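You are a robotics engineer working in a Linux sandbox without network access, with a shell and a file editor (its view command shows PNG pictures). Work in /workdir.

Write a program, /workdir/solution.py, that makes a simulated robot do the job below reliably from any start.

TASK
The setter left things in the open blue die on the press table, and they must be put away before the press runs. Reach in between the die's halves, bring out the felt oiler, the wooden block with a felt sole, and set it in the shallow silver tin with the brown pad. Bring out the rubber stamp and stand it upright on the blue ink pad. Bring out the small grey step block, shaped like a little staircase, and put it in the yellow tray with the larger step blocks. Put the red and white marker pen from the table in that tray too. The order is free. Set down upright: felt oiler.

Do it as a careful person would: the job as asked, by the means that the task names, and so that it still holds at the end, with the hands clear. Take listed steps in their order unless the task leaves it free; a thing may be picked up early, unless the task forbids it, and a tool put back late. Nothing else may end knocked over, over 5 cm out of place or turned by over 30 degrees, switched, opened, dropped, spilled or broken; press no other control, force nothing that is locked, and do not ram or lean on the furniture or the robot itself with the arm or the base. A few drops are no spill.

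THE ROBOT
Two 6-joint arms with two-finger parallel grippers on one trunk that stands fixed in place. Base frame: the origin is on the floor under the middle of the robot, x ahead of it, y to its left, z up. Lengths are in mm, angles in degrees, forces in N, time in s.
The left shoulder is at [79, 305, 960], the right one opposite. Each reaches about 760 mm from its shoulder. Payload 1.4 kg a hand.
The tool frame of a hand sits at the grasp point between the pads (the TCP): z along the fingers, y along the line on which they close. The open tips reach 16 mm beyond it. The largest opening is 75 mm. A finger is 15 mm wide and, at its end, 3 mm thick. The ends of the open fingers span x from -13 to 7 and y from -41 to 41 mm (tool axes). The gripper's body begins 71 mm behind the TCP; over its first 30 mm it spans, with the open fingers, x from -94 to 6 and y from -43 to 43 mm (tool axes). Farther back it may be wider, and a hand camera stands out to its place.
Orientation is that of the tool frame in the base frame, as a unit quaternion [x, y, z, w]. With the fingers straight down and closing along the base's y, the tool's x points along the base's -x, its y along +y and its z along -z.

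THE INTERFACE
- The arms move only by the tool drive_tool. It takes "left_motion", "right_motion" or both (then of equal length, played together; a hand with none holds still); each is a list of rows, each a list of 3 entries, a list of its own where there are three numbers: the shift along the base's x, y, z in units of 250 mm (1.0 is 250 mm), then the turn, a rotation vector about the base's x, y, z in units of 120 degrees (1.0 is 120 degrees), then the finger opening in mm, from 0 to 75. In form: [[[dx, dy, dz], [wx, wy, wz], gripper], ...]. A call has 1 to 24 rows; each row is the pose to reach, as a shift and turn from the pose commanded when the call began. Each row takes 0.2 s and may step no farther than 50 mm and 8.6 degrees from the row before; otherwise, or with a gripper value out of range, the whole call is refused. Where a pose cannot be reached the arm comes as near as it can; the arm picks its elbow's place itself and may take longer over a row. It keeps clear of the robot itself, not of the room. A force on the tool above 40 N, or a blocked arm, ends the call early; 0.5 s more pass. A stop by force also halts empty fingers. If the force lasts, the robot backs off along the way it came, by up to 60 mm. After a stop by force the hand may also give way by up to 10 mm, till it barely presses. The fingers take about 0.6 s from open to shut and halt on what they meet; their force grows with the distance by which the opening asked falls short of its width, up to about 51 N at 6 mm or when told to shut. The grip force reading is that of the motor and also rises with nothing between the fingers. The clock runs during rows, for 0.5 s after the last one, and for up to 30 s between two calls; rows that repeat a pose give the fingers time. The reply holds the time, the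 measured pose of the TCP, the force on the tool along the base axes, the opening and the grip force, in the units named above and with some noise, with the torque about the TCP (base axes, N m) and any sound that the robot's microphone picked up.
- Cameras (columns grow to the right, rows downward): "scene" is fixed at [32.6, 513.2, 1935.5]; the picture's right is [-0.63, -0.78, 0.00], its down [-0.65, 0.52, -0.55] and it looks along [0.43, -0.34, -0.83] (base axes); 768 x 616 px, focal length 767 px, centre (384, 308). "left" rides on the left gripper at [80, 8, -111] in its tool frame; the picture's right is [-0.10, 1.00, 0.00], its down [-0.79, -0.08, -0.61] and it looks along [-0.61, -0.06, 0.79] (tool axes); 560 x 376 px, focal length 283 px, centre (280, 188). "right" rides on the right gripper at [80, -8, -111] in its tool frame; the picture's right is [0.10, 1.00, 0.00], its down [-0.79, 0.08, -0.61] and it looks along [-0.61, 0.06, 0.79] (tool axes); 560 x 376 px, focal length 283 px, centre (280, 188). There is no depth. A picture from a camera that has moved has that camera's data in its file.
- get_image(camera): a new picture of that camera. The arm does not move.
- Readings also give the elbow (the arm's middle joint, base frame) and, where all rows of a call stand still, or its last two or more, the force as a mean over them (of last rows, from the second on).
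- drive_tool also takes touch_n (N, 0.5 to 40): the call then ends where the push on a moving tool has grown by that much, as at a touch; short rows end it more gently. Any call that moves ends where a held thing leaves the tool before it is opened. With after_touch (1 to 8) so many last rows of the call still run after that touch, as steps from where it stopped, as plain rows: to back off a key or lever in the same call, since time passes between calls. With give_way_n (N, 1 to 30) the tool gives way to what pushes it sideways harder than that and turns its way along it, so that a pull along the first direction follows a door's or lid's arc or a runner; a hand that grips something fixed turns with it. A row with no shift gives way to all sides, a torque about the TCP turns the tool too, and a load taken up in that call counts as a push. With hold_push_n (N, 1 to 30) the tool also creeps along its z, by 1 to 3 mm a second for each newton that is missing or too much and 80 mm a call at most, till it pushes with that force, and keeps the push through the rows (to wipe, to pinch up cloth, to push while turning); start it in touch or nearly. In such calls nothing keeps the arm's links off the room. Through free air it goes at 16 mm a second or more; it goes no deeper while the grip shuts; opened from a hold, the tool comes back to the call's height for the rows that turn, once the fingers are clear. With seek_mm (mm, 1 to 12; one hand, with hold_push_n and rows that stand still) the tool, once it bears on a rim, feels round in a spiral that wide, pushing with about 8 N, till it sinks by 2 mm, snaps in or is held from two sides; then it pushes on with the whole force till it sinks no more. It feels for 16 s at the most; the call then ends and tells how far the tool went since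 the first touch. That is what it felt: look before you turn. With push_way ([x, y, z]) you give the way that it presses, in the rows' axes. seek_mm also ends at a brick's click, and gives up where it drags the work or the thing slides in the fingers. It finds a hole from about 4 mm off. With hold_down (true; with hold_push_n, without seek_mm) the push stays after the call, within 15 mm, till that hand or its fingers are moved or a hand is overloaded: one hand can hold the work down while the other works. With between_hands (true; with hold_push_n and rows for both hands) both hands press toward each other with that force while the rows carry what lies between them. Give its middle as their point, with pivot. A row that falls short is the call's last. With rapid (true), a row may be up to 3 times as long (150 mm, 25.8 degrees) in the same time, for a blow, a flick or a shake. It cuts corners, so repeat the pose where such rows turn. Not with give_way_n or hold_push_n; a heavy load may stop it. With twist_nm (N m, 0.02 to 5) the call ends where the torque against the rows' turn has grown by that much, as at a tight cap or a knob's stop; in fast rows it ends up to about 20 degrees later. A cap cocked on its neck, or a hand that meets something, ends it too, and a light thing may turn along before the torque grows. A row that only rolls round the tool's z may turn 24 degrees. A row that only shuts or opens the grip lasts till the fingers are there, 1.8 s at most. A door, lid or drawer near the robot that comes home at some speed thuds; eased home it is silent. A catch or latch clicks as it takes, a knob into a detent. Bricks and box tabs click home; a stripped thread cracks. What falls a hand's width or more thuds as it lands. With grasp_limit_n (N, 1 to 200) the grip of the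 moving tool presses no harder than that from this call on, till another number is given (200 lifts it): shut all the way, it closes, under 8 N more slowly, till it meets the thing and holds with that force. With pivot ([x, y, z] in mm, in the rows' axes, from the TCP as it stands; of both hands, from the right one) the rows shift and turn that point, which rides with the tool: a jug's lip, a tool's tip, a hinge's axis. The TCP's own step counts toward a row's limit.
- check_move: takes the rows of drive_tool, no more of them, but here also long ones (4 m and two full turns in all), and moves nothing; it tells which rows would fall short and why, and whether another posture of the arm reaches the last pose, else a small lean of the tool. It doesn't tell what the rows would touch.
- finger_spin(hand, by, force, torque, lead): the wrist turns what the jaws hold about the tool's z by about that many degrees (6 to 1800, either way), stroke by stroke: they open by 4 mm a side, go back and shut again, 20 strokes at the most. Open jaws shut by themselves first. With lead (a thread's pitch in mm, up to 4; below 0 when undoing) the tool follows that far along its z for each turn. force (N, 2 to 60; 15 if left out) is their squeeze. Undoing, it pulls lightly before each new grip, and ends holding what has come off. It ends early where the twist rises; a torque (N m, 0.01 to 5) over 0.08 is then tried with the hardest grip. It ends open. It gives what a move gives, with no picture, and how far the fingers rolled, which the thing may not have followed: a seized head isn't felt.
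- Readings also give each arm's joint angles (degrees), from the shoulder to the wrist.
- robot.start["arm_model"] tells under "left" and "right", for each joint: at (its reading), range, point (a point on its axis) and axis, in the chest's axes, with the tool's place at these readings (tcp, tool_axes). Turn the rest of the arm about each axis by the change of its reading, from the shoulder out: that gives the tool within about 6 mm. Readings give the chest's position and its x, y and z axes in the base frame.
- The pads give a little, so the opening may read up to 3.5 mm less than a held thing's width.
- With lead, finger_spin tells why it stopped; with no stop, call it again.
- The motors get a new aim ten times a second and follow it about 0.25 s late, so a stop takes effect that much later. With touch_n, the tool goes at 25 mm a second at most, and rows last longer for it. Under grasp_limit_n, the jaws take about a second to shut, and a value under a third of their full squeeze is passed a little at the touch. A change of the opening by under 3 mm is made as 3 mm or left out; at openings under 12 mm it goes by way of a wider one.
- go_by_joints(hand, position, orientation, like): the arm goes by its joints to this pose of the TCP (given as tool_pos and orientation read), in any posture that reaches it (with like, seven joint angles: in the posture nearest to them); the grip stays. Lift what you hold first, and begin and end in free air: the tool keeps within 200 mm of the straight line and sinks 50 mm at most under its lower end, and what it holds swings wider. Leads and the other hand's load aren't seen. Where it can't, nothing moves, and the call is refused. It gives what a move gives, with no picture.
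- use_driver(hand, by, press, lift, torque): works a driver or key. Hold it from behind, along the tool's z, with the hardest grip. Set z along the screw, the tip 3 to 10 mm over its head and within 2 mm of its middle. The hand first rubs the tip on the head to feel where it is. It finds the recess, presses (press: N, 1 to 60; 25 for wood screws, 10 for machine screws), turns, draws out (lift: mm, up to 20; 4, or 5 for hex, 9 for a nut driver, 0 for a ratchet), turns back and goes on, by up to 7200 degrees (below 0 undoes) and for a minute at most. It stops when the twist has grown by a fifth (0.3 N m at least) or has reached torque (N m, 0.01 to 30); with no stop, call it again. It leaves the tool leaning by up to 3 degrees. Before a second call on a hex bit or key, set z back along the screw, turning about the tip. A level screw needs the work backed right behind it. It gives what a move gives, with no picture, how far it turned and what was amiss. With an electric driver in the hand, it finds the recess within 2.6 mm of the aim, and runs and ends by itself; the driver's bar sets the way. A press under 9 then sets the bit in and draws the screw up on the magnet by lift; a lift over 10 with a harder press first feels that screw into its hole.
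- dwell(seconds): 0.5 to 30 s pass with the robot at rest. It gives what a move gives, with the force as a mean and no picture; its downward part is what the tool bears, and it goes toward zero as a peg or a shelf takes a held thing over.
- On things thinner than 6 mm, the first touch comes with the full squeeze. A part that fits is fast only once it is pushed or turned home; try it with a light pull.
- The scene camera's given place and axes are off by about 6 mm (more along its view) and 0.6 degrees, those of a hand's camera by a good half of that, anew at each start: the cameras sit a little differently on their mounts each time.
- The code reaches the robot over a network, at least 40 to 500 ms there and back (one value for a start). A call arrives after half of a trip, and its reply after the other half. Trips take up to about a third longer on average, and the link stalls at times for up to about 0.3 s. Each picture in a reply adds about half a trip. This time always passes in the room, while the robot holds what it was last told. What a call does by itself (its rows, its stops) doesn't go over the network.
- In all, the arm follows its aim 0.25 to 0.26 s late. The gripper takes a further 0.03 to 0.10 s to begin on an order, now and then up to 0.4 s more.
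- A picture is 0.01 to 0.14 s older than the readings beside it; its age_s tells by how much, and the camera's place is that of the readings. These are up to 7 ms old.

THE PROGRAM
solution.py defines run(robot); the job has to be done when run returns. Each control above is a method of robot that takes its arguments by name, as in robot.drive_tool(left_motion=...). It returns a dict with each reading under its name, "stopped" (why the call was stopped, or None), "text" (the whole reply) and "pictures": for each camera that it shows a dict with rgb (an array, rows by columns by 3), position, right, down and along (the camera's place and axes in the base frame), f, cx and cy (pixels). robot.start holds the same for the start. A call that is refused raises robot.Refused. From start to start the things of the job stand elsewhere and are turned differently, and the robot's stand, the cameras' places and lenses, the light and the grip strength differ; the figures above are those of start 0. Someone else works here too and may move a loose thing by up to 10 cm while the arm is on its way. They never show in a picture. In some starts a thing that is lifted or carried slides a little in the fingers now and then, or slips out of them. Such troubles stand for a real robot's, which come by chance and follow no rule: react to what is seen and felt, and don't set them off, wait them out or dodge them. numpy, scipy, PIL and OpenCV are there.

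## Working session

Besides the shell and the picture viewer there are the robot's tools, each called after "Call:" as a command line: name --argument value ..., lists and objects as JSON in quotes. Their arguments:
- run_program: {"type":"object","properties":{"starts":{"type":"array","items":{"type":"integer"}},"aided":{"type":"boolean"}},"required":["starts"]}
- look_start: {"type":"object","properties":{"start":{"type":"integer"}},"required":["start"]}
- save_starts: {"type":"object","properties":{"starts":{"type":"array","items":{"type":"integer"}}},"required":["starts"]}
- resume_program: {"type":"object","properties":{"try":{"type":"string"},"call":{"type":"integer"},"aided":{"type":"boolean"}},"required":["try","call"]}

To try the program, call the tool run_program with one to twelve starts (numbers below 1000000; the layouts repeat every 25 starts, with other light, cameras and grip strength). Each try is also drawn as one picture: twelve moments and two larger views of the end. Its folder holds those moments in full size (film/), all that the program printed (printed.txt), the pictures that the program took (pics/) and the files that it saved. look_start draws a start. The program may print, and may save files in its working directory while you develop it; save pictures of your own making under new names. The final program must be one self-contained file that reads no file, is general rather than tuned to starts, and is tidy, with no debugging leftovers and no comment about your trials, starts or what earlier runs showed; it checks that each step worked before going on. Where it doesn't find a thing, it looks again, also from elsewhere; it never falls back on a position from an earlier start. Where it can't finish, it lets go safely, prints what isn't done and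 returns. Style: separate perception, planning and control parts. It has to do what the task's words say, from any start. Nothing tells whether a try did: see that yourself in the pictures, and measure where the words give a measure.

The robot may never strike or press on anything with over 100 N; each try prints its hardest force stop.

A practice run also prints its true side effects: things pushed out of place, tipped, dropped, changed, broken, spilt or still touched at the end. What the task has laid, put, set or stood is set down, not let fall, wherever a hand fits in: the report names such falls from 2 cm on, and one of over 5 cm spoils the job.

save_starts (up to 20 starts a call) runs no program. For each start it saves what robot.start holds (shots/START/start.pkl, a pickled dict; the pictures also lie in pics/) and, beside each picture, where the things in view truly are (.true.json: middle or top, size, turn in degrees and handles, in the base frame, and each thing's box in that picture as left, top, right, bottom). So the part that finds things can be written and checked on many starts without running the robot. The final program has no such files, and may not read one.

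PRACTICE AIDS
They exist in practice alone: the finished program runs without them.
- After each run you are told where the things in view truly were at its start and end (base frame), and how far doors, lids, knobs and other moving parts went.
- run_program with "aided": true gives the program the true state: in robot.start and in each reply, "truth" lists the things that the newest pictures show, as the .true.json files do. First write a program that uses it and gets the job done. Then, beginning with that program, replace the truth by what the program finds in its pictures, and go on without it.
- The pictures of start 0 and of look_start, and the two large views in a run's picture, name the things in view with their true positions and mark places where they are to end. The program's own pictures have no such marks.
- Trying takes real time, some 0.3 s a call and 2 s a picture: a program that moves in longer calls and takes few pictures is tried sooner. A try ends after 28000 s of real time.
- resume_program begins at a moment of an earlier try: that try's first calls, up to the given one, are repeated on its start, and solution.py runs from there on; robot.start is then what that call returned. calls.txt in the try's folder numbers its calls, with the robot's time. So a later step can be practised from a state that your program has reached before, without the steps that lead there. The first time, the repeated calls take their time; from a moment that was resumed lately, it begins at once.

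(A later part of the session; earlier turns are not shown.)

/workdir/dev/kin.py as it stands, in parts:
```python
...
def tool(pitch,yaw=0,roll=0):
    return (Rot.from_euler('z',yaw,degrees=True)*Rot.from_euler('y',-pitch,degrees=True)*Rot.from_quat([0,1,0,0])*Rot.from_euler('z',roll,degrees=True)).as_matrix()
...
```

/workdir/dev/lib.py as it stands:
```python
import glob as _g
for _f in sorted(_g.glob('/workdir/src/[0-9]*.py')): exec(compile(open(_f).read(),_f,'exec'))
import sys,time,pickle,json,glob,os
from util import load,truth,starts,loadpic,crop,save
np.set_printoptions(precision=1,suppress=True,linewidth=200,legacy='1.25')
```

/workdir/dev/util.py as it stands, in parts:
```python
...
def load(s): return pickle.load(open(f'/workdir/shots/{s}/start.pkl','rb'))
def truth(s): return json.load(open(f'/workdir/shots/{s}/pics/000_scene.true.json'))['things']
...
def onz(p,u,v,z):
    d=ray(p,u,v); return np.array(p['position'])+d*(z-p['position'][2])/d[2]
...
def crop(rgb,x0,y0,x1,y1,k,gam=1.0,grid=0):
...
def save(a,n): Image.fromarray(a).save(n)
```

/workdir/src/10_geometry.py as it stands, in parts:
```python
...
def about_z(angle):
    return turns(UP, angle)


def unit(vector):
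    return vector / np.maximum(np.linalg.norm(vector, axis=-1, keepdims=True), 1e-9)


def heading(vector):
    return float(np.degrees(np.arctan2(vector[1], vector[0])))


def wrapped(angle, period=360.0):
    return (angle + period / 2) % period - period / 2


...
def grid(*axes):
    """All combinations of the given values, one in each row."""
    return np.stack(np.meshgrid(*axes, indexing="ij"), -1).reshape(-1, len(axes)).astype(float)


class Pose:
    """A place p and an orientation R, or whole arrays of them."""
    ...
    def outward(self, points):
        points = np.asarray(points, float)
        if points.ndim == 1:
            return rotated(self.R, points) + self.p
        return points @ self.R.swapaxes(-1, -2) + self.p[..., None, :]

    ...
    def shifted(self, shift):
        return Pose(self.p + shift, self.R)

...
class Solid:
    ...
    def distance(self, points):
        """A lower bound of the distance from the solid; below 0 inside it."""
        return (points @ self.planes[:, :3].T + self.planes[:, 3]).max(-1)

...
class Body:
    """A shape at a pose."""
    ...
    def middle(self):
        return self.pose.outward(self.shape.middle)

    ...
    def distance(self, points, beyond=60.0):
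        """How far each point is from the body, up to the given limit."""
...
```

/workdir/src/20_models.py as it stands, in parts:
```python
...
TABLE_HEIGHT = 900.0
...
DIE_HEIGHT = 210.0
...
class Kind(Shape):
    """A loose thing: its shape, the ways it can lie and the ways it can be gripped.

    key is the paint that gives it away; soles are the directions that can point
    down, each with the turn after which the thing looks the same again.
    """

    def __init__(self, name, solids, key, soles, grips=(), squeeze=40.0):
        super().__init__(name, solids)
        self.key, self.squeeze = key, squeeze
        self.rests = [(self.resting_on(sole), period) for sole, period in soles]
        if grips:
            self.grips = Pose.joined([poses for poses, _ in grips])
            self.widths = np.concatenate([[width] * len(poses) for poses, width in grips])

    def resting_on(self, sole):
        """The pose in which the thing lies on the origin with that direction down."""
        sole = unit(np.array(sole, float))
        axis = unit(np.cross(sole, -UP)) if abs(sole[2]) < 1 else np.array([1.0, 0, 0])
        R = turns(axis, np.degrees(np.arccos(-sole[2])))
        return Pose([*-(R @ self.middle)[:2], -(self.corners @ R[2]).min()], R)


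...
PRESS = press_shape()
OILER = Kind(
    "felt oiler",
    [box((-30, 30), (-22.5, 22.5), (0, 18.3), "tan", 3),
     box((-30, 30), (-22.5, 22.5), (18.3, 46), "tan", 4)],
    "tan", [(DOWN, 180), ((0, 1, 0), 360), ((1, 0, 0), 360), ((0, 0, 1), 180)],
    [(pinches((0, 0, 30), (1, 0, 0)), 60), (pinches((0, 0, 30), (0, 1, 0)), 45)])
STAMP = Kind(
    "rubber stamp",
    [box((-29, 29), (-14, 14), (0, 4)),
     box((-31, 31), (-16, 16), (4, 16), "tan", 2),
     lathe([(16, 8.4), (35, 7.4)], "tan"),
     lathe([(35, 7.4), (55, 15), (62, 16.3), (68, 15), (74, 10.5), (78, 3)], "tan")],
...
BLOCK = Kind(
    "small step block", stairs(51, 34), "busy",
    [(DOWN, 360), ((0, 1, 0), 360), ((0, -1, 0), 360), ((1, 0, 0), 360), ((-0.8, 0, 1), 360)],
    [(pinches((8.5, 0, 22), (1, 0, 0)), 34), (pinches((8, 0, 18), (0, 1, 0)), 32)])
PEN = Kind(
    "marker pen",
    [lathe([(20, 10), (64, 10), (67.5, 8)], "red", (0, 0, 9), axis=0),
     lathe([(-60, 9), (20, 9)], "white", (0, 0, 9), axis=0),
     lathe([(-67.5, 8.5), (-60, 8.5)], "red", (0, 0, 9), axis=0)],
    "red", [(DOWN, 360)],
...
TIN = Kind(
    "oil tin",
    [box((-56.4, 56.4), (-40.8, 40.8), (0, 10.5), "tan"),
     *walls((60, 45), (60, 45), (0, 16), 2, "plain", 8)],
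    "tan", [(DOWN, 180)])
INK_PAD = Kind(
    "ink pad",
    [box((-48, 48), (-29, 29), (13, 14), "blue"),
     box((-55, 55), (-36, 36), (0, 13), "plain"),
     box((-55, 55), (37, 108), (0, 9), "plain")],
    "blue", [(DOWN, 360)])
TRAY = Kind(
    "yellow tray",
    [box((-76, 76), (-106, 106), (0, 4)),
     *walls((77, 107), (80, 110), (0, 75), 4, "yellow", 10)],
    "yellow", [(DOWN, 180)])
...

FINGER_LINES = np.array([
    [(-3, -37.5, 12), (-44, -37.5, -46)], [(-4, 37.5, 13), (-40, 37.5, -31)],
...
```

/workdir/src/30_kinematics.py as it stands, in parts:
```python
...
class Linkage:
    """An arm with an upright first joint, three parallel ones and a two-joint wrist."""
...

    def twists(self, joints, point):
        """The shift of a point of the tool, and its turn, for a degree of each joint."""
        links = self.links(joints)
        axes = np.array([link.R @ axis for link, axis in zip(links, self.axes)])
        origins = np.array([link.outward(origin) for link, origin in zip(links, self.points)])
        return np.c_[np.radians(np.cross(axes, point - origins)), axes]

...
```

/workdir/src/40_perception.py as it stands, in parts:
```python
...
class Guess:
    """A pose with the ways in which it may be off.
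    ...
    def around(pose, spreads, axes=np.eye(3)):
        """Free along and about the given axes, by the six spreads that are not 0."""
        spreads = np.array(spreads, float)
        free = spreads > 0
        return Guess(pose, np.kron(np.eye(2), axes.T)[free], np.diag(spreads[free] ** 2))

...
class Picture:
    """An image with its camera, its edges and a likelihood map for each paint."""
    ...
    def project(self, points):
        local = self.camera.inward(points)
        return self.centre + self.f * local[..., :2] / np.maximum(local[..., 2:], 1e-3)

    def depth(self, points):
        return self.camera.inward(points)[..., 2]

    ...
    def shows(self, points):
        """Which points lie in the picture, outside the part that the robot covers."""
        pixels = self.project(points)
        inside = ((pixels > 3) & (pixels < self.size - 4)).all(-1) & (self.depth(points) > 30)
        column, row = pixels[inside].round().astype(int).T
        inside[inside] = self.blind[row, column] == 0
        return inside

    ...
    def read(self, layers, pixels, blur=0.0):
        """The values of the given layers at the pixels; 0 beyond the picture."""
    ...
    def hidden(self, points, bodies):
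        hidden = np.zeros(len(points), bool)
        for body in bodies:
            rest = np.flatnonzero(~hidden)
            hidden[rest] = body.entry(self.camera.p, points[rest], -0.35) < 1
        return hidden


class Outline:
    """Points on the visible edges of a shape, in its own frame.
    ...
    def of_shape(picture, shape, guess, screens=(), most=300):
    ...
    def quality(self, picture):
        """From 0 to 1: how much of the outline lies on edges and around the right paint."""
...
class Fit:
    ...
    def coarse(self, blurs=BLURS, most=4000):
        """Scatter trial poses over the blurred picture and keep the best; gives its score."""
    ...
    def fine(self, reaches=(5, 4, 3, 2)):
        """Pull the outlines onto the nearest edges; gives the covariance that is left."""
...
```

View /workdir/dev/a.png

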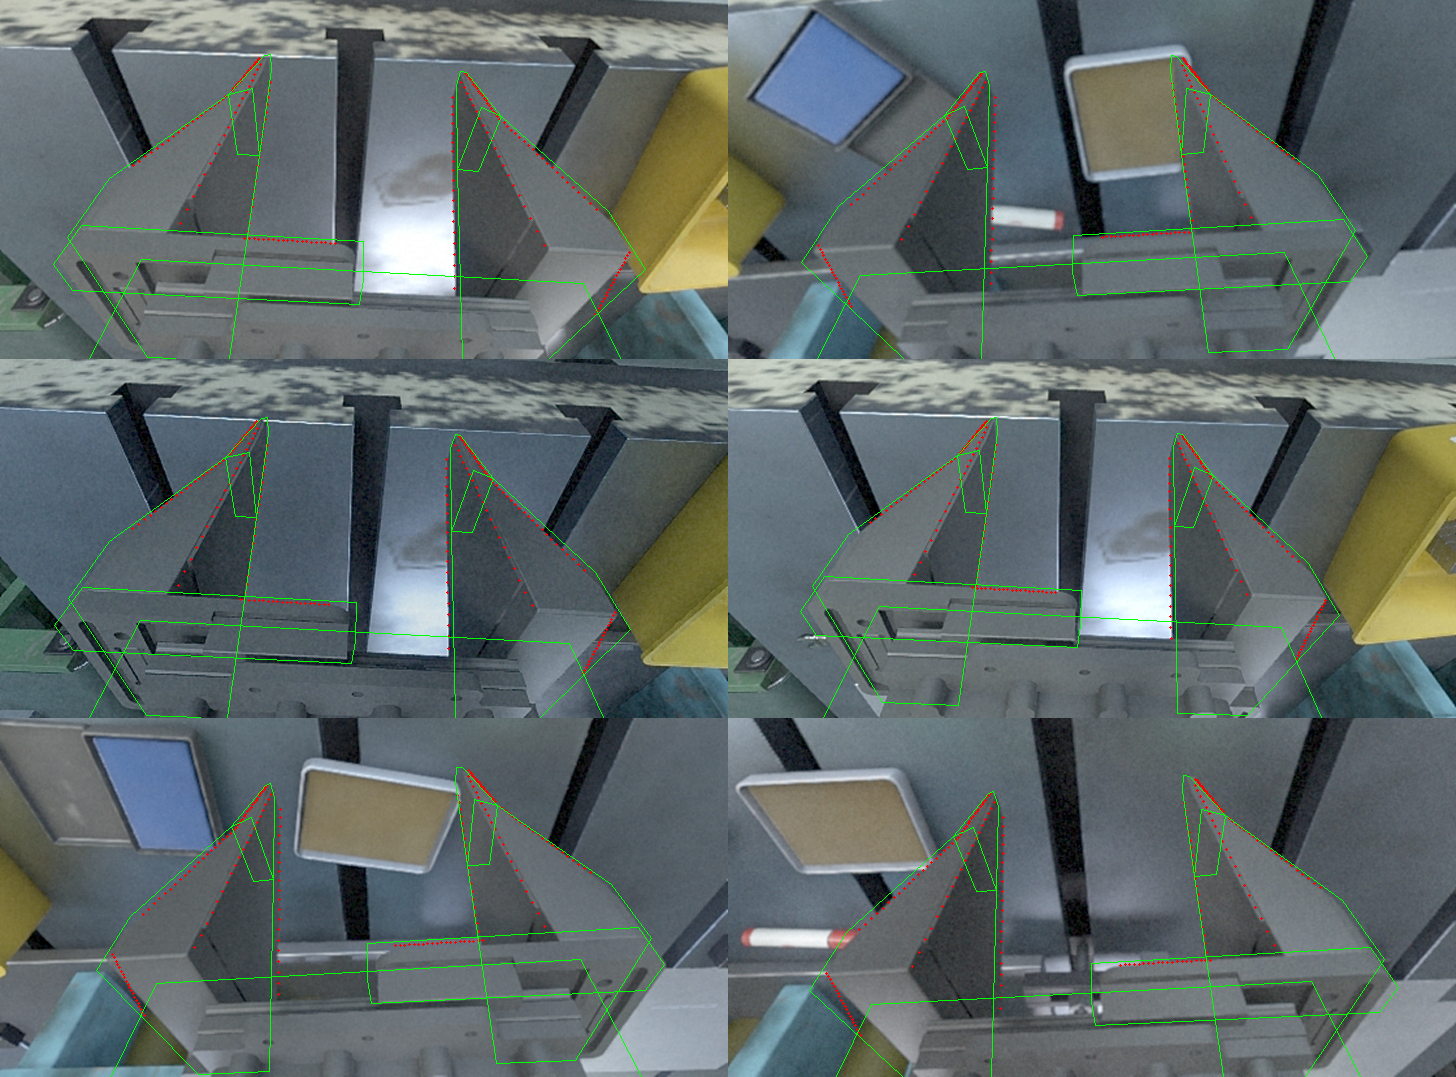

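```bash
cd /workdir/src; python - <<'E'
import numpy as np
L=np.array([[[-3.6, -35.2, 11.7], [-44.2, -35.2, -46.0]], [[-4.6, 37.6, 12.6], [-40.2, 38.8, -31.1]], [[6.5, -38.7, 14.4], [5.2, -44.8, -12.4]], [[5.6, 41.4, 13.8], [5.6, 45.4, -8.9]], [[5.3, -45.6, -14.3], [5.8, -59.7, -49.0]], [[5.4, 46.4, -12.4], [5.9, 59.6, -45.0]], [[5.1, -36.4, 9.5], [5.2, -41.1, -60.4]], [[5.3, 40.2, 9.6], [5.4, 42.2, -60.4]], [[5.6, -61.7, -61.2], [-12.0, -58.5, -67.7]], [[5.8, 7.8, -63.5], [5.5, 27.6, -63.3]]])
L[...,1]-=1.3; L=L.round(1)
f=lambda l:'[%s, %s]'%(tuple(l[0].tolist()),tuple(l[1].tolist()))
s=open('20_models.py').read()
s=s[:s.index('FINGER_LINES')]+'# the edges of the open left gripper that its camera sees\nFINGER_LINES = np.array([\n'+''.join('    %s, %s,\n'%(f(L[i]),f(L[i+1])) for i in range(0,10,2))+'])\n'
s+='''

def hand_balls(gap):
    """Balls (x, y, z, radius) that fill the hand and its camera, in the tool frame."""
    rows = ((14, 2, -3), (5, 2.5, -12), (-5, 3.5, -24), (-17, 5, -38),
            (-30, 7, -52), (-44, 10, -70), (-59, 12, -82))
    balls = [(x, side * (gap / 2 + r), z, r) for z, r, far in rows for side in (-1, 1)
             for x in np.linspace(7 - r, far, 2 + int(-far / 22))]
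    balls += [(x, y, -90, 21) for x in (-14, -44, -74) for y in (-26, 0, 26)]
    balls += [(-44, 0, z, 31) for z in (-125, -165)]
    balls += [(x, 0, -120, 12) for x in (0, 20, 40, 60)]
    return np.array(balls + [(88, side * 8, -122, 22) for side in (-1, 1)], float)

'''
s=s.replace('''    [box((-29, 29), (-14, 14), (0, 4)),
     box((-31, 31), (-16, 16), (4, 16), "tan", 2),''','''    [box((-31, 31), (-16, 16), (4, 16), "tan", 2),
     box((-29, 29), (-14, 14), (0, 4)),''')
s=s.replace("key is the paint that gives it away; soles","key is the paint that gives its first solid away; soles")
open('20_models.py','w').write(s)
s=open('30_kinematics.py').read()
s=s.replace('''    def twists(self''','''    def balls(self, joints, hand):
        """The middles and radii of balls that fill the arm, with those of its hand."""
        _, shoulder, elbow, knuckle, motor, _ = self.points
        parts = [(1, np.linspace(shoulder, elbow, 6), 42), (2, np.linspace(elbow, knuckle, 6), 42),
                 (3, [motor + k * unit(motor - self.wrist) for k in (8, 40)], 35),
                 (5, self.tool.outward(hand[:, :3]), hand[:, 3])]
        links = self.links(joints)
        return (np.concatenate([links[k].outward(middles) for k, middles, _ in parts], axis=-2),
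                np.concatenate([np.broadcast_to(radii, len(middles)) for _, middles, radii in parts]))

    def twists(self''')
open('30_kinematics.py','w').write(s)
E
cat > 45_search.py <<'E'

def find_press(picture, camera_spreads):
    """The press in a scene picture and the camera's corrected pose, or None."""
    given, trials = picture.camera, []
    for x, y in grid(range(480, 760, 90), range(-450, 451, 90)):
        guess = Guess.around(Pose([x, y, TABLE_HEIGHT]), [35, 35, 0, 0, 0, 2])
        outline = Outline.of_shape(picture, PRESS, guess, most=250)
        if len(outline) > 80:
            trials.append((Fit(picture, Guess(given), [outline]).coarse(BLURS[:1], 400), guess.pose))
    results = []
    for _, pose in sorted(trials, key=lambda trial: -trial[0])[:4]:
        picture.camera = given
        camera = Guess.around(given, camera_spreads, given.R)
        guess = Guess.around(pose, [15, 15, 0, 0, 0, 1])
        Fit(picture, camera, [Outline.of_shape(picture, PRESS, guess)]).coarse()
        outline = Outline.of_shape(picture, PRESS, guess, most=900)
        Fit(picture, camera, [outline]).fine()
        results.append((outline.quality(picture), guess.pose, camera.pose))
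    quality, pose, picture.camera = max(results, key=lambda result: result[0], default=(0, None, given))
    return (Body(PRESS, pose) if quality > 0.3 else None), quality


def level_places(bodies, spacing=12.0):
    """Points on the free, level tops of the bodies, in front of the press's back half."""
    places = []
    for body in bodies:
        for solid in body.shape.solids:
            low, high = solid.low, np.minimum(solid.high, (260, np.inf, np.inf))
            if (high - low)[:2].min() > 40 and body.pose.R[2, 2] > 0.95:
                places.append(body.pose.outward(grid(
                    *[np.arange(low[k] + spacing / 2, high[k], spacing) for k in (0, 1)], [high[2]])))
    places = np.vstack(places)
    places = places[(places[:, 2] > TABLE_HEIGHT - 1) & (places[:, 2] < TABLE_HEIGHT + DIE_HEIGHT + 5)]
    for body in bodies:
        places = places[body.distance(places + 8 * UP) > 4]
    return places


def likely_places(picture, kind, places, screens, count):
    """The places over which the picture shows a patch of the kind's key paint."""
    key = kind.solids[0]
    raised = places + kind.middle[2] * UP
    seen = picture.shows(raised)
    seen[seen] = ~picture.hidden(raised[seen], screens)
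    places, raised = places[seen], raised[seen]
    pixels = picture.project(raised)
    ring = about_z(np.arange(0, 360, 45))[:, :2, 0]
    radii = picture.f / picture.depth(raised)[:, None, None] * key.radius
    inner, outer = (picture.read(LAYERS.index(kind.key), pixels[:, None] + share * radii * ring, 3.0).mean(1)
                    for share in (0.3, 1.5))
    scores, chosen = inner - 0.6 * outer, []
    while len(chosen) < count and len(scores) and scores.max() > 0.08:
        chosen.append(places[scores.argmax()])
        scores[np.linalg.norm(places - chosen[-1], axis=1) < 0.6 * key.radius] = 0
    return chosen


def blurs_for(picture, kind, pose):
    """The blurs that suit the size at which the thing appears."""
    size = kind.radius * picture.f / max(picture.depth(pose.p), 30)
    return BLURS if size > 55 else BLURS[1:]


def match(picture, kind, pose, screens, spread=4.0):
    """Fit a thing that lies near the pose; gives the quality, the pose and the share in view."""
    camera = Guess(picture.camera)
    guess = Guess.around(pose, [spread, spread, 1.5, 0, 0, 4])
    outline = Outline.of_shape(picture, kind, guess, screens, most=150)
    if len(outline) < 12:
        return 0.0, pose, 0.0
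    Fit(picture, camera, [outline]).coarse(blurs_for(picture, kind, pose), 600)
    outline = Outline.of_shape(picture, kind, guess, screens)
    if len(outline) < 12:
        return 0.0, pose, 0.0
    Fit(picture, camera, [outline]).fine((4, 3, 2))
    return outline.quality(picture), guess.pose, outline.share


def overlaps(body, others, depth=5.0):
    points = np.vstack([body.corners, body.middle])
    return any(other.distance(points).min() < -depth or
               (other.shape is not PRESS and body.distance(other.middle[None])[0] < 0) for other in others)


def search(picture, kind, places, screens, rests, count=6):
    """The best fit of a thing at any of the places, lying in any of the given ways."""
    trials, key = [], kind.solids[0]
    for place in likely_places(picture, kind, places, screens, count):
        for rest, period in rests:
            for yaw in range(0, period, 20):
                pose = Pose(place, about_z(yaw)) @ rest
                pose = pose.shifted((place - pose.outward(key.middle)) * (1, 1, 0))
                spread = max(8, key.radius / 4)
                guess = Guess.around(pose, [spread, spread, 0, 0, 0, 7])
                outline = Outline.of_shape(picture, kind, guess, most=90)
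                if len(outline) >= 12:
                    fit = Fit(picture, Guess(picture.camera), [outline])
                    score = fit.coarse(blurs_for(picture, kind, pose)[:2], 120)
                    trials.append((score * outline.share ** 0.5, guess.pose))
    trials.sort(key=lambda trial: -trial[0])
    poses = (pose for _, pose in trials if not overlaps(Body(kind, pose), screens, 8))
    results = [match(picture, kind, pose, screens) for pose in itertools.islice(poses, 8)]
    return max(results, key=lambda result: result[0] * result[2] ** 0.25, default=(0.0, None, 0.0))

E
cd ../dev; cat > ts.py <<'E'
from lib import *
KINDS={'parts tray':TRAY,'ink pad':INK_PAD,'oil pad tin':TIN,'marker pen':PEN,'felt oiler':OILER,'rubber stamp':STAMP,'small step block':BLOCK}
def tpose(t):
    P=Pose([*t['centre'][:2],t['foot_top_z'][0]],about_z(t['yaw']))
    return P@Pose((0,-36,0)) if t['name']=='ink pad' else P
if __name__=='__main__':
  for s in eval(sys.argv[1]):
    d=load(s); t0=time.time(); p=Picture(d['pictures']['scene'])
    for h in('left','right'):
        L=Linkage(d['arm_model'][h],Pose(d['chest position'])); m,r=L.balls(L.zero,hand_balls(75))
        for u,z,rr in zip(p.project(m),p.depth(m),r):
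            if z>100: cv2.circle(p.blind,tuple(u.astype(int)),int((rr+14)*p.f/z),1,-1)
    press,q=find_press(p,[4,4,6,.45,.45,.45]); T={t['name']:t for t in truth(s) if 'centre' in t}
    e=press.pose.p-np.array(T['rubber stamp']['centre'])+(90,0,249)
    out=f'{s} press {q:.2f} {e[:2]} {heading(press.pose.R[:,0]):.1f} {time.time()-t0:.0f}s|'; B=[press]
    for n,k in KINDS.items():
        t0=time.time(); pl=level_places([press])
        if k in(OILER,STAMP,BLOCK): pl=pl[pl[:,2]>1100]
        else: pl=pl[pl[:,2]<905]
        q,P,sh=search(p,k,pl,B,k.rests[:1]); ok=False
        if P is not None and n in T:
            tp=tpose(T[n]); dp=np.linalg.norm((P.p-tp.p-e)[:2]); dy=wrapped(heading(P.R[:,0])-heading(tp.R[:,0]),k.rests[0][1]); ok=dp<12
            out+=f' {n.split()[-1]} {q:.2f}/{sh:.1f} '+(f'{dp:.0f},{dy:.0f}' if ok else f'WRONG{dp:.0f}')+f' {time.time()-t0:.0f}s|'
        else: out+=f' {n.split()[-1]} none {q:.2f}|'
        if ok: B.append(Body(k,P))
    print(out,flush=True)
E
export OMP_NUM_THREADS=1 OPENBLAS_NUM_THREADS=1; (python ts.py "starts()[:19]" > o1.txt 2>&1 &  python ts.py "starts()[19:]" > o2.txt 2>&1; wait); cat o1.txt o2.txt
```

```text
0 press 0.75 [ 9.2 -2. ] -0.8 4s| tray 0.87/1.0 4,-1 1s| pad 0.57/0.3 WRONG24 2s| tin 0.93/0.6 4,-1 1s| pen 0.94/1.0 3,-0 2s| oiler 0.87/1.0 2,-1 1s| stamp 0.85/1.0 2,-1 1s| block 0.68/1.0 2,-0 2s|
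1 press 0.64 [ 7. -8.] 0.1 3s| tray 0.84/1.0 4,-0 1s| pad 0.36/0.7 WRONG218 2s| tin 0.92/1.0 1,0 1s| pen 0.93/1.0 1,-0 2s| oiler 0.89/0.7 0,-0 1s| stamp 0.75/0.7 0,-1 1s| block 0.50/0.9 WRONG17 2s|
2 press 0.70 [1.1 0.8] 0.0 3s| tray 0.82/1.0 5,0 1s| pad 0.89/1.0 1,-0 2s| tin 0.92/0.7 1,0 1s| pen 0.94/1.0 2,0 1s| oiler 0.89/0.8 0,1 1s| stamp 0.78/0.8 1,-0 1s| block 0.52/1.0 WRONG318 2s|
3 press 0.72 [ 1.3 -2.9] 0.3 3s| tray 0.81/1.0 6,1 2s| pad 0.89/1.0 0,-1 2s| tin 0.32/0.7 WRONG438 1s| pen 0.96/1.0 1,1 1s| oiler 0.88/0.6 1,1 1s| stamp 0.81/0.5 1,-1 1s| block 0.58/0.7 WRONG16 2s|
4 press 0.73 [6.  1.3] -0.5 3s| tray 0.77/0.8 4,-0 1s| pad 0.85/0.6 6,-3 1s| tin 0.95/1.0 4,0 1s| pen 0.94/1.0 2,-1 1s| oiler 0.89/0.7 2,-1 1s| stamp 0.85/0.5 2,2 1s| block 0.81/0.8 3,-0 2s|
5 press 0.63 [ 1.5 -2.2] 0.6 3s| tray 0.84/1.0 4,0 1s| pad 0.82/0.5 4,1 2s| tin 0.90/0.7 4,1 1s| pen 0.94/1.0 4,-0 1s| oiler 0.85/0.7 1,2 1s| stamp 0.76/0.7 1,1 1s| block 0.46/1.0 WRONG319 2s|
7 press 0.72 [14.5 10.6] 0.3 3s| tray 0.71/0.8 6,1 1s| pad 0.78/0.7 2,-0 2s| tin 0.95/1.0 2,-1 1s| pen 0.94/1.0 1,0 2s| oiler 0.85/0.4 2,1 1s| stamp 0.16/0.4 WRONG90 0s| block 0.55/0.7 WRONG269 2s|
8 press 0.56 [8.5 3.9] 0.7 3s| tray 0.81/0.4 11,2 1s| pad 0.84/0.5 4,-1 2s| tin 0.82/1.0 7,2 1s| pen 0.93/1.0 5,0 2s| oiler 0.78/1.0 2,3 1s| stamp 0.76/0.9 3,4 1s| block 0.52/0.9 WRONG242 1s|
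9 press 0.71 [3.1 2.5] -0.1 3s| tray 0.74/0.7 5,-0 1s| pad 0.87/0.8 2,1 1s| tin 0.95/1.0 1,-0 1s| pen 0.95/1.0 2,-0 1s| oiler 0.86/0.4 1,2 1s| stamp none 0.00| block 0.46/1.0 WRONG114 2s|
10 press 0.67 [-0.5  8.3] 0.3 3s| tray 0.87/0.4 9,1 1s| pad 0.83/1.0 2,0 2s| tin 0.91/1.0 2,0 1s| pen 0.92/1.0 3,0 1s| oiler 0.83/1.0 0,3 1s| stamp 0.83/1.0 0,2 1s| block 0.50/0.9 WRONG119 2s|
11 press 0.64 [ 5.5 -2.3] 0.2 3s| tray 0.79/1.0 4,2 1s| pad 0.84/1.0 3,-0 2s| tin 0.93/1.0 1,0 1s| pen 0.94/1.0 1,0 1s| oiler 0.85/0.6 1,0 1s| stamp 0.76/0.5 1,2 1s| block 0.46/1.0 WRONG159 2s|
12 press 0.71 [-3.9 -6.9] -0.2 3s| tray 0.87/1.0 3,1 1s| pad 0.88/1.0 2,-1 2s| tin 0.33/0.8 WRONG387 1s| pen 0.94/1.0 2,-0 2s| oiler 0.88/0.6 1,-0 1s| stamp 0.77/0.3 5,-5 1s| block 0.49/1.0 WRONG317 2s|
13 press 0.68 [11.8  5.8] 0.3 3s| tray 0.86/0.9 5,0 1s| pad 0.31/0.5 WRONG133 2s| tin 0.92/1.0 2,0 1s| pen 0.93/1.0 2,0 1s| oiler 0.89/1.0 1,-0 1s| stamp 0.87/1.0 2,1 1s| block 0.59/1.0 WRONG18 2s|
14 press 0.74 [-15.   -8.6] -0.8 3s| tray none 0.00| pad 0.59/0.3 8,-11 1s| tin 0.86/0.8 4,1 1s| pen 0.47/0.3 7,170 1s| oiler 0.83/1.0 3,-1 1s| stamp 0.86/1.0 4,3 1s| block 0.73/1.0 2,-1 1s|
15 press 0.64 [-2.9  5.4] 0.6 3s| tray 0.80/1.0 8,0 1s| pad 0.84/1.0 3,0 1s| tin 0.93/1.0 3,0 1s| pen 0.93/1.0 2,0 2s| oiler 0.84/0.8 1,0 1s| stamp 0.79/0.8 1,1 1s| block 0.48/1.0 WRONG159 2s|
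16 press 0.66 [ 0.5 -2.6] -0.3 2s| tray 0.85/1.0 4,-0 1s| pad 0.86/1.0 4,2 2s| tin 0.90/1.0 3,0 1s| pen 0.94/1.0 1,-1 1s| oiler 0.88/0.8 2,1 1s| stamp 0.84/0.8 1,2 1s| block 0.51/1.0 WRONG153 2s|
17 press 0.68 [10.6  2.9] -0.3 3s| tray 0.75/0.5 6,0 1s| pad 0.83/0.8 1,0 2s| tin 0.86/1.0 2,-0 1s| pen 0.93/1.0 2,-1 1s| oiler 0.83/1.0 2,1 1s| stamp 0.85/1.0 3,1 1s| block 0.51/0.7 WRONG260 2s|
18 press 0.70 [-0.9 -5.9] 0.0 4s| tray 0.84/1.0 4,-0 1s| pad 0.92/1.0 1,-0 2s| tin 0.94/1.0 1,-0 1s| pen 0.96/1.0 1,-1 2s| oiler 0.91/0.7 0,2 1s| stamp 0.83/0.7 1,-0 1s| block 0.53/1.0 WRONG18 2s|
19 press 0.68 [-10.2  -5.6] -0.3 3s| tray 0.83/1.0 5,0 1s| pad 0.84/1.0 2,-1 2s| tin 0.33/0.8 WRONG378 1s| pen 0.93/1.0 2,-0 1s| oiler 0.85/0.6 1,-2 1s| stamp 0.81/0.2 5,0 1s| block 0.46/1.0 WRONG315 2s|
20 press 0.68 [ 0.2 -0.5] -0.0 4s| tray 0.76/0.5 8,0 1s| pad 0.68/0.5 3,-2 2s| tin 0.93/1.0 2,0 1s| pen 0.94/1.0 1,0 1s| oiler 0.81/1.0 1,-1 1s| stamp 0.85/1.0 1,3 1s| block 0.67/1.0 2,-1 1s|
21 press 0.67 [-1.4 -1.8] 0.2 3s| tray 0.77/0.4 6,0 1s| pad none 0.87| tin 0.90/1.0 1,0 1s| pen 0.93/1.0 2,-0 1s| oiler 0.83/1.0 1,1 1s| stamp 0.82/1.0 1,1 1s| block 0.52/1.0 WRONG19 2s|
22 press 0.70 [ 2.3 14.9] 0.9 3s| tray 0.80/1.0 5,4 1s| pad none 0.92| tin 0.94/1.0 4,1 1s| pen 0.94/1.0 4,0 2s| oiler 0.92/0.6 3,2 1s| stamp 0.85/0.3 3,-1 1s| block 0.71/0.6 3,-0 2s|
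23 press 0.70 [  1.2 -10.3] -0.6 3s| tray 0.87/1.0 4,-0 1s| pad 0.91/0.9 3,-1 2s| tin 0.33/0.6 WRONG384 1s| pen 0.94/1.0 1,-1 1s| oiler 0.93/0.7 2,-1 1s| stamp 0.84/0.8 1,-0 1s| block 0.61/0.7 WRONG196 2s|
24 press 0.79 [-10.4  -2.5] -0.0 3s| tray 0.89/1.0 2,0 1s| pad 0.88/1.0 2,0 2s| tin 0.35/0.7 WRONG417 1s| pen 0.93/1.0 1,-1 2s| oiler 0.91/1.0 1,0 1s| stamp 0.87/1.0 1,-1 1s| block 0.75/1.0 0,-1 2s|
25 press 0.62 [-6.9 -2.8] 0.2 3s| tray 0.82/1.0 4,0 1s| pad 0.85/0.7 3,1 2s| tin 0.26/0.6 WRONG426 1s| pen 0.94/1.0 1,1 1s| oiler 0.86/0.8 1,1 1s| stamp 0.82/0.8 1,2 1s| block 0.46/1.0 WRONG16 2s|
26 press 0.69 [4.2 4.5] 0.0 3s| tray 0.84/0.5 7,0 1s| pad 0.85/0.7 4,0 2s| tin 0.91/1.0 3,0 1s| pen 0.94/1.0 1,-0 1s| oiler 0.86/1.0 1,2 1s| stamp 0.86/1.0 1,3 1s| block 0.73/1.0 2,0 2s|
27 press 0.70 [ 5.6 -9.5] -0.3 3s| tray 0.83/0.9 1,0 1s| pad 0.84/0.9 2,0 2s| tin 0.89/1.0 3,-1 1s| pen 0.92/1.0 3,-0 2s| oiler 0.87/0.8 1,-0 1s| stamp 0.87/0.8 1,0 1s| block 0.46/0.9 WRONG270 2s|
28 press 0.72 [2.  3.4] 0.4 3s| tray 0.78/1.0 7,0 2s| pad 0.84/1.0 3,0 2s| tin 0.27/0.7 WRONG441 1s| pen 0.95/1.0 1,1 2s| oiler 0.85/0.6 1,-0 1s| stamp 0.72/0.3 5,-3 1s| block 0.53/1.0 WRONG51 2s|
29 press 0.66 [ 8.6 -0.5] -0.1 3s| tray 0.76/0.9 5,0 1s| pad 0.73/0.6 6,-1 2s| tin 0.93/1.0 4,-0 1s| pen 0.92/1.0 3,-1 1s| oiler 0.77/0.6 2,2 1s| stamp 0.75/0.3 6,10 1s| block 0.47/0.9 WRONG268 2s|
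30 press 0.68 [  2.8 -10.7] 0.1 3s| tray 0.77/1.0 7,0 1s| pad 0.89/0.6 2,1 2s| tin 0.92/0.7 2,0 1s| pen 0.94/1.0 2,-1 1s| oiler 0.91/0.5 1,-1 1s| stamp 0.86/0.2 4,-10 1s| block 0.53/1.0 WRONG131 1s|
32 press 0.72 [ 4.9 -1.6] -0.2 2s| tray 0.81/0.8 3,-0 1s| pad 0.25/0.4 WRONG218 2s| tin 0.94/0.6 1,-0 1s| pen 0.93/1.0 2,-1 1s| oiler 0.93/1.0 0,-2 1s| stamp 0.89/1.0 1,-1 1s| block 0.50/0.8 WRONG185 2s|
33 press 0.67 [ 4.6 -3. ] -0.1 3s| tray 0.85/1.0 3,-0 1s| pad 0.39/0.8 WRONG214 2s| tin 0.47/0.5 WRONG20 1s| pen 0.92/0.8 1,-1 1s| oiler 0.92/1.0 0,1 1s| stamp 0.86/1.0 0,2 1s| block 0.47/0.9 WRONG93 2s|
34 press 0.68 [-0.4  0.6] 0.4 3s| tray 0.75/0.7 7,0 1s| pad 0.86/0.8 3,0 2s| tin 0.95/1.0 3,1 1s| pen 0.93/1.0 3,0 2s| oiler 0.83/0.2 10,3 0s| stamp none 0.00| block 0.45/1.0 WRONG326 2s|
35 press 0.63 [0.7 3.8] 0.5 3s| tray 0.69/0.8 10,0 1s| pad 0.84/1.0 4,-0 2s| tin 0.94/1.0 3,1 1s| pen 0.95/1.0 3,0 2s| oiler 0.85/0.8 1,1 1s| stamp 0.76/0.8 1,0 1s| block 0.49/1.0 WRONG267 2s|
36 press 0.67 [16.   1.8] -0.3 3s| tray 0.88/1.0 7,0 1s| pad 0.87/1.0 2,-2 2s| tin 0.95/1.0 5,-0 1s| pen 0.94/1.0 4,-0 1s| oiler 0.88/0.4 3,-1 1s| stamp 0.83/0.1 6,16 1s| block 0.48/1.0 WRONG117 2s|
37 press 0.67 [-6.2  5.8] 0.5 4s| tray 0.74/1.0 9,1 1s| pad 0.90/1.0 2,0 2s| tin 0.32/0.8 WRONG396 1s| pen 0.95/1.0 2,1 2s| oiler 0.90/0.6 1,1 1s| stamp 0.85/0.4 1,-2 1s| block 0.54/1.0 WRONG52 2s|
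38 press 0.68 [ 7.2 -7.3] -0.7 3s| tray 0.66/0.7 4,-1 1s| pad 0.86/0.6 5,-2 2s| tin 0.93/1.0 2,-1 1s| pen 0.94/1.0 1,-1 1s| oiler 0.86/0.8 2,-2 1s| stamp 0.78/0.8 2,-3 1s| block 0.70/0.9 2,-3 2s|
39 press 0.76 [-15.1  -7.8] -0.4 3s| tray 0.84/0.5 3,-0 1s| pad 0.33/0.9 WRONG266 2s| tin 0.74/0.8 3,0 1s| pen 0.44/0.5 WRONG353 1s| oiler 0.85/0.9 0,-5 1s| stamp 0.85/0.9 1,3 1s| block 0.82/1.0 1,-1 2s|
```

```bash
cd /workdir/dev; cat > t.py <<'E'
from util import *
np.set_printoptions(precision=0,suppress=True)
p=load(0)['pictures']['scene']
for z in(860,893): print([onz(p,u,v,z) for u,v in[(545,452),(766,290),(380,600)]])
p=load(25)['pictures']['scene']
for z in(860,893): print([onz(p,u,v,z) for u,v in[(230,592),(760,578)]])
# bolt seen by the left hand in start 2 and start 3
for s,u,v in[(2,332,30),(3,322,28)]:
    p=load(s)['pictures']['left']; print(p['position'],[onz(p,u,v,z) for z in(850,820,790)])
save(np.hstack([crop(load(s)['pictures']['scene']['rgb'],0,0,999,999,1.2,.55)[:739] for s in(14,17)]),'a.png')
E
python t.py
```

```text
[array([233.,  43., 860.]), array([ 205., -462.,  860.]), array([222., 367., 860.])]
[array([227.,  57., 893.]), array([ 200., -432.,  893.]), array([217., 372., 893.])]
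[array([152., 336., 860.]), array([ 151., -380.,  860.])]
[array([150., 330., 893.]), array([ 149., -366.,  893.])]
[ 225.  309. 1144.] [array([275., 354., 850.]), array([280., 359., 820.]), array([286., 364., 790.])]
[ 225.  308. 1143.] [array([271., 343., 850.]), array([275., 347., 820.]), array([280., 351., 790.])]
```

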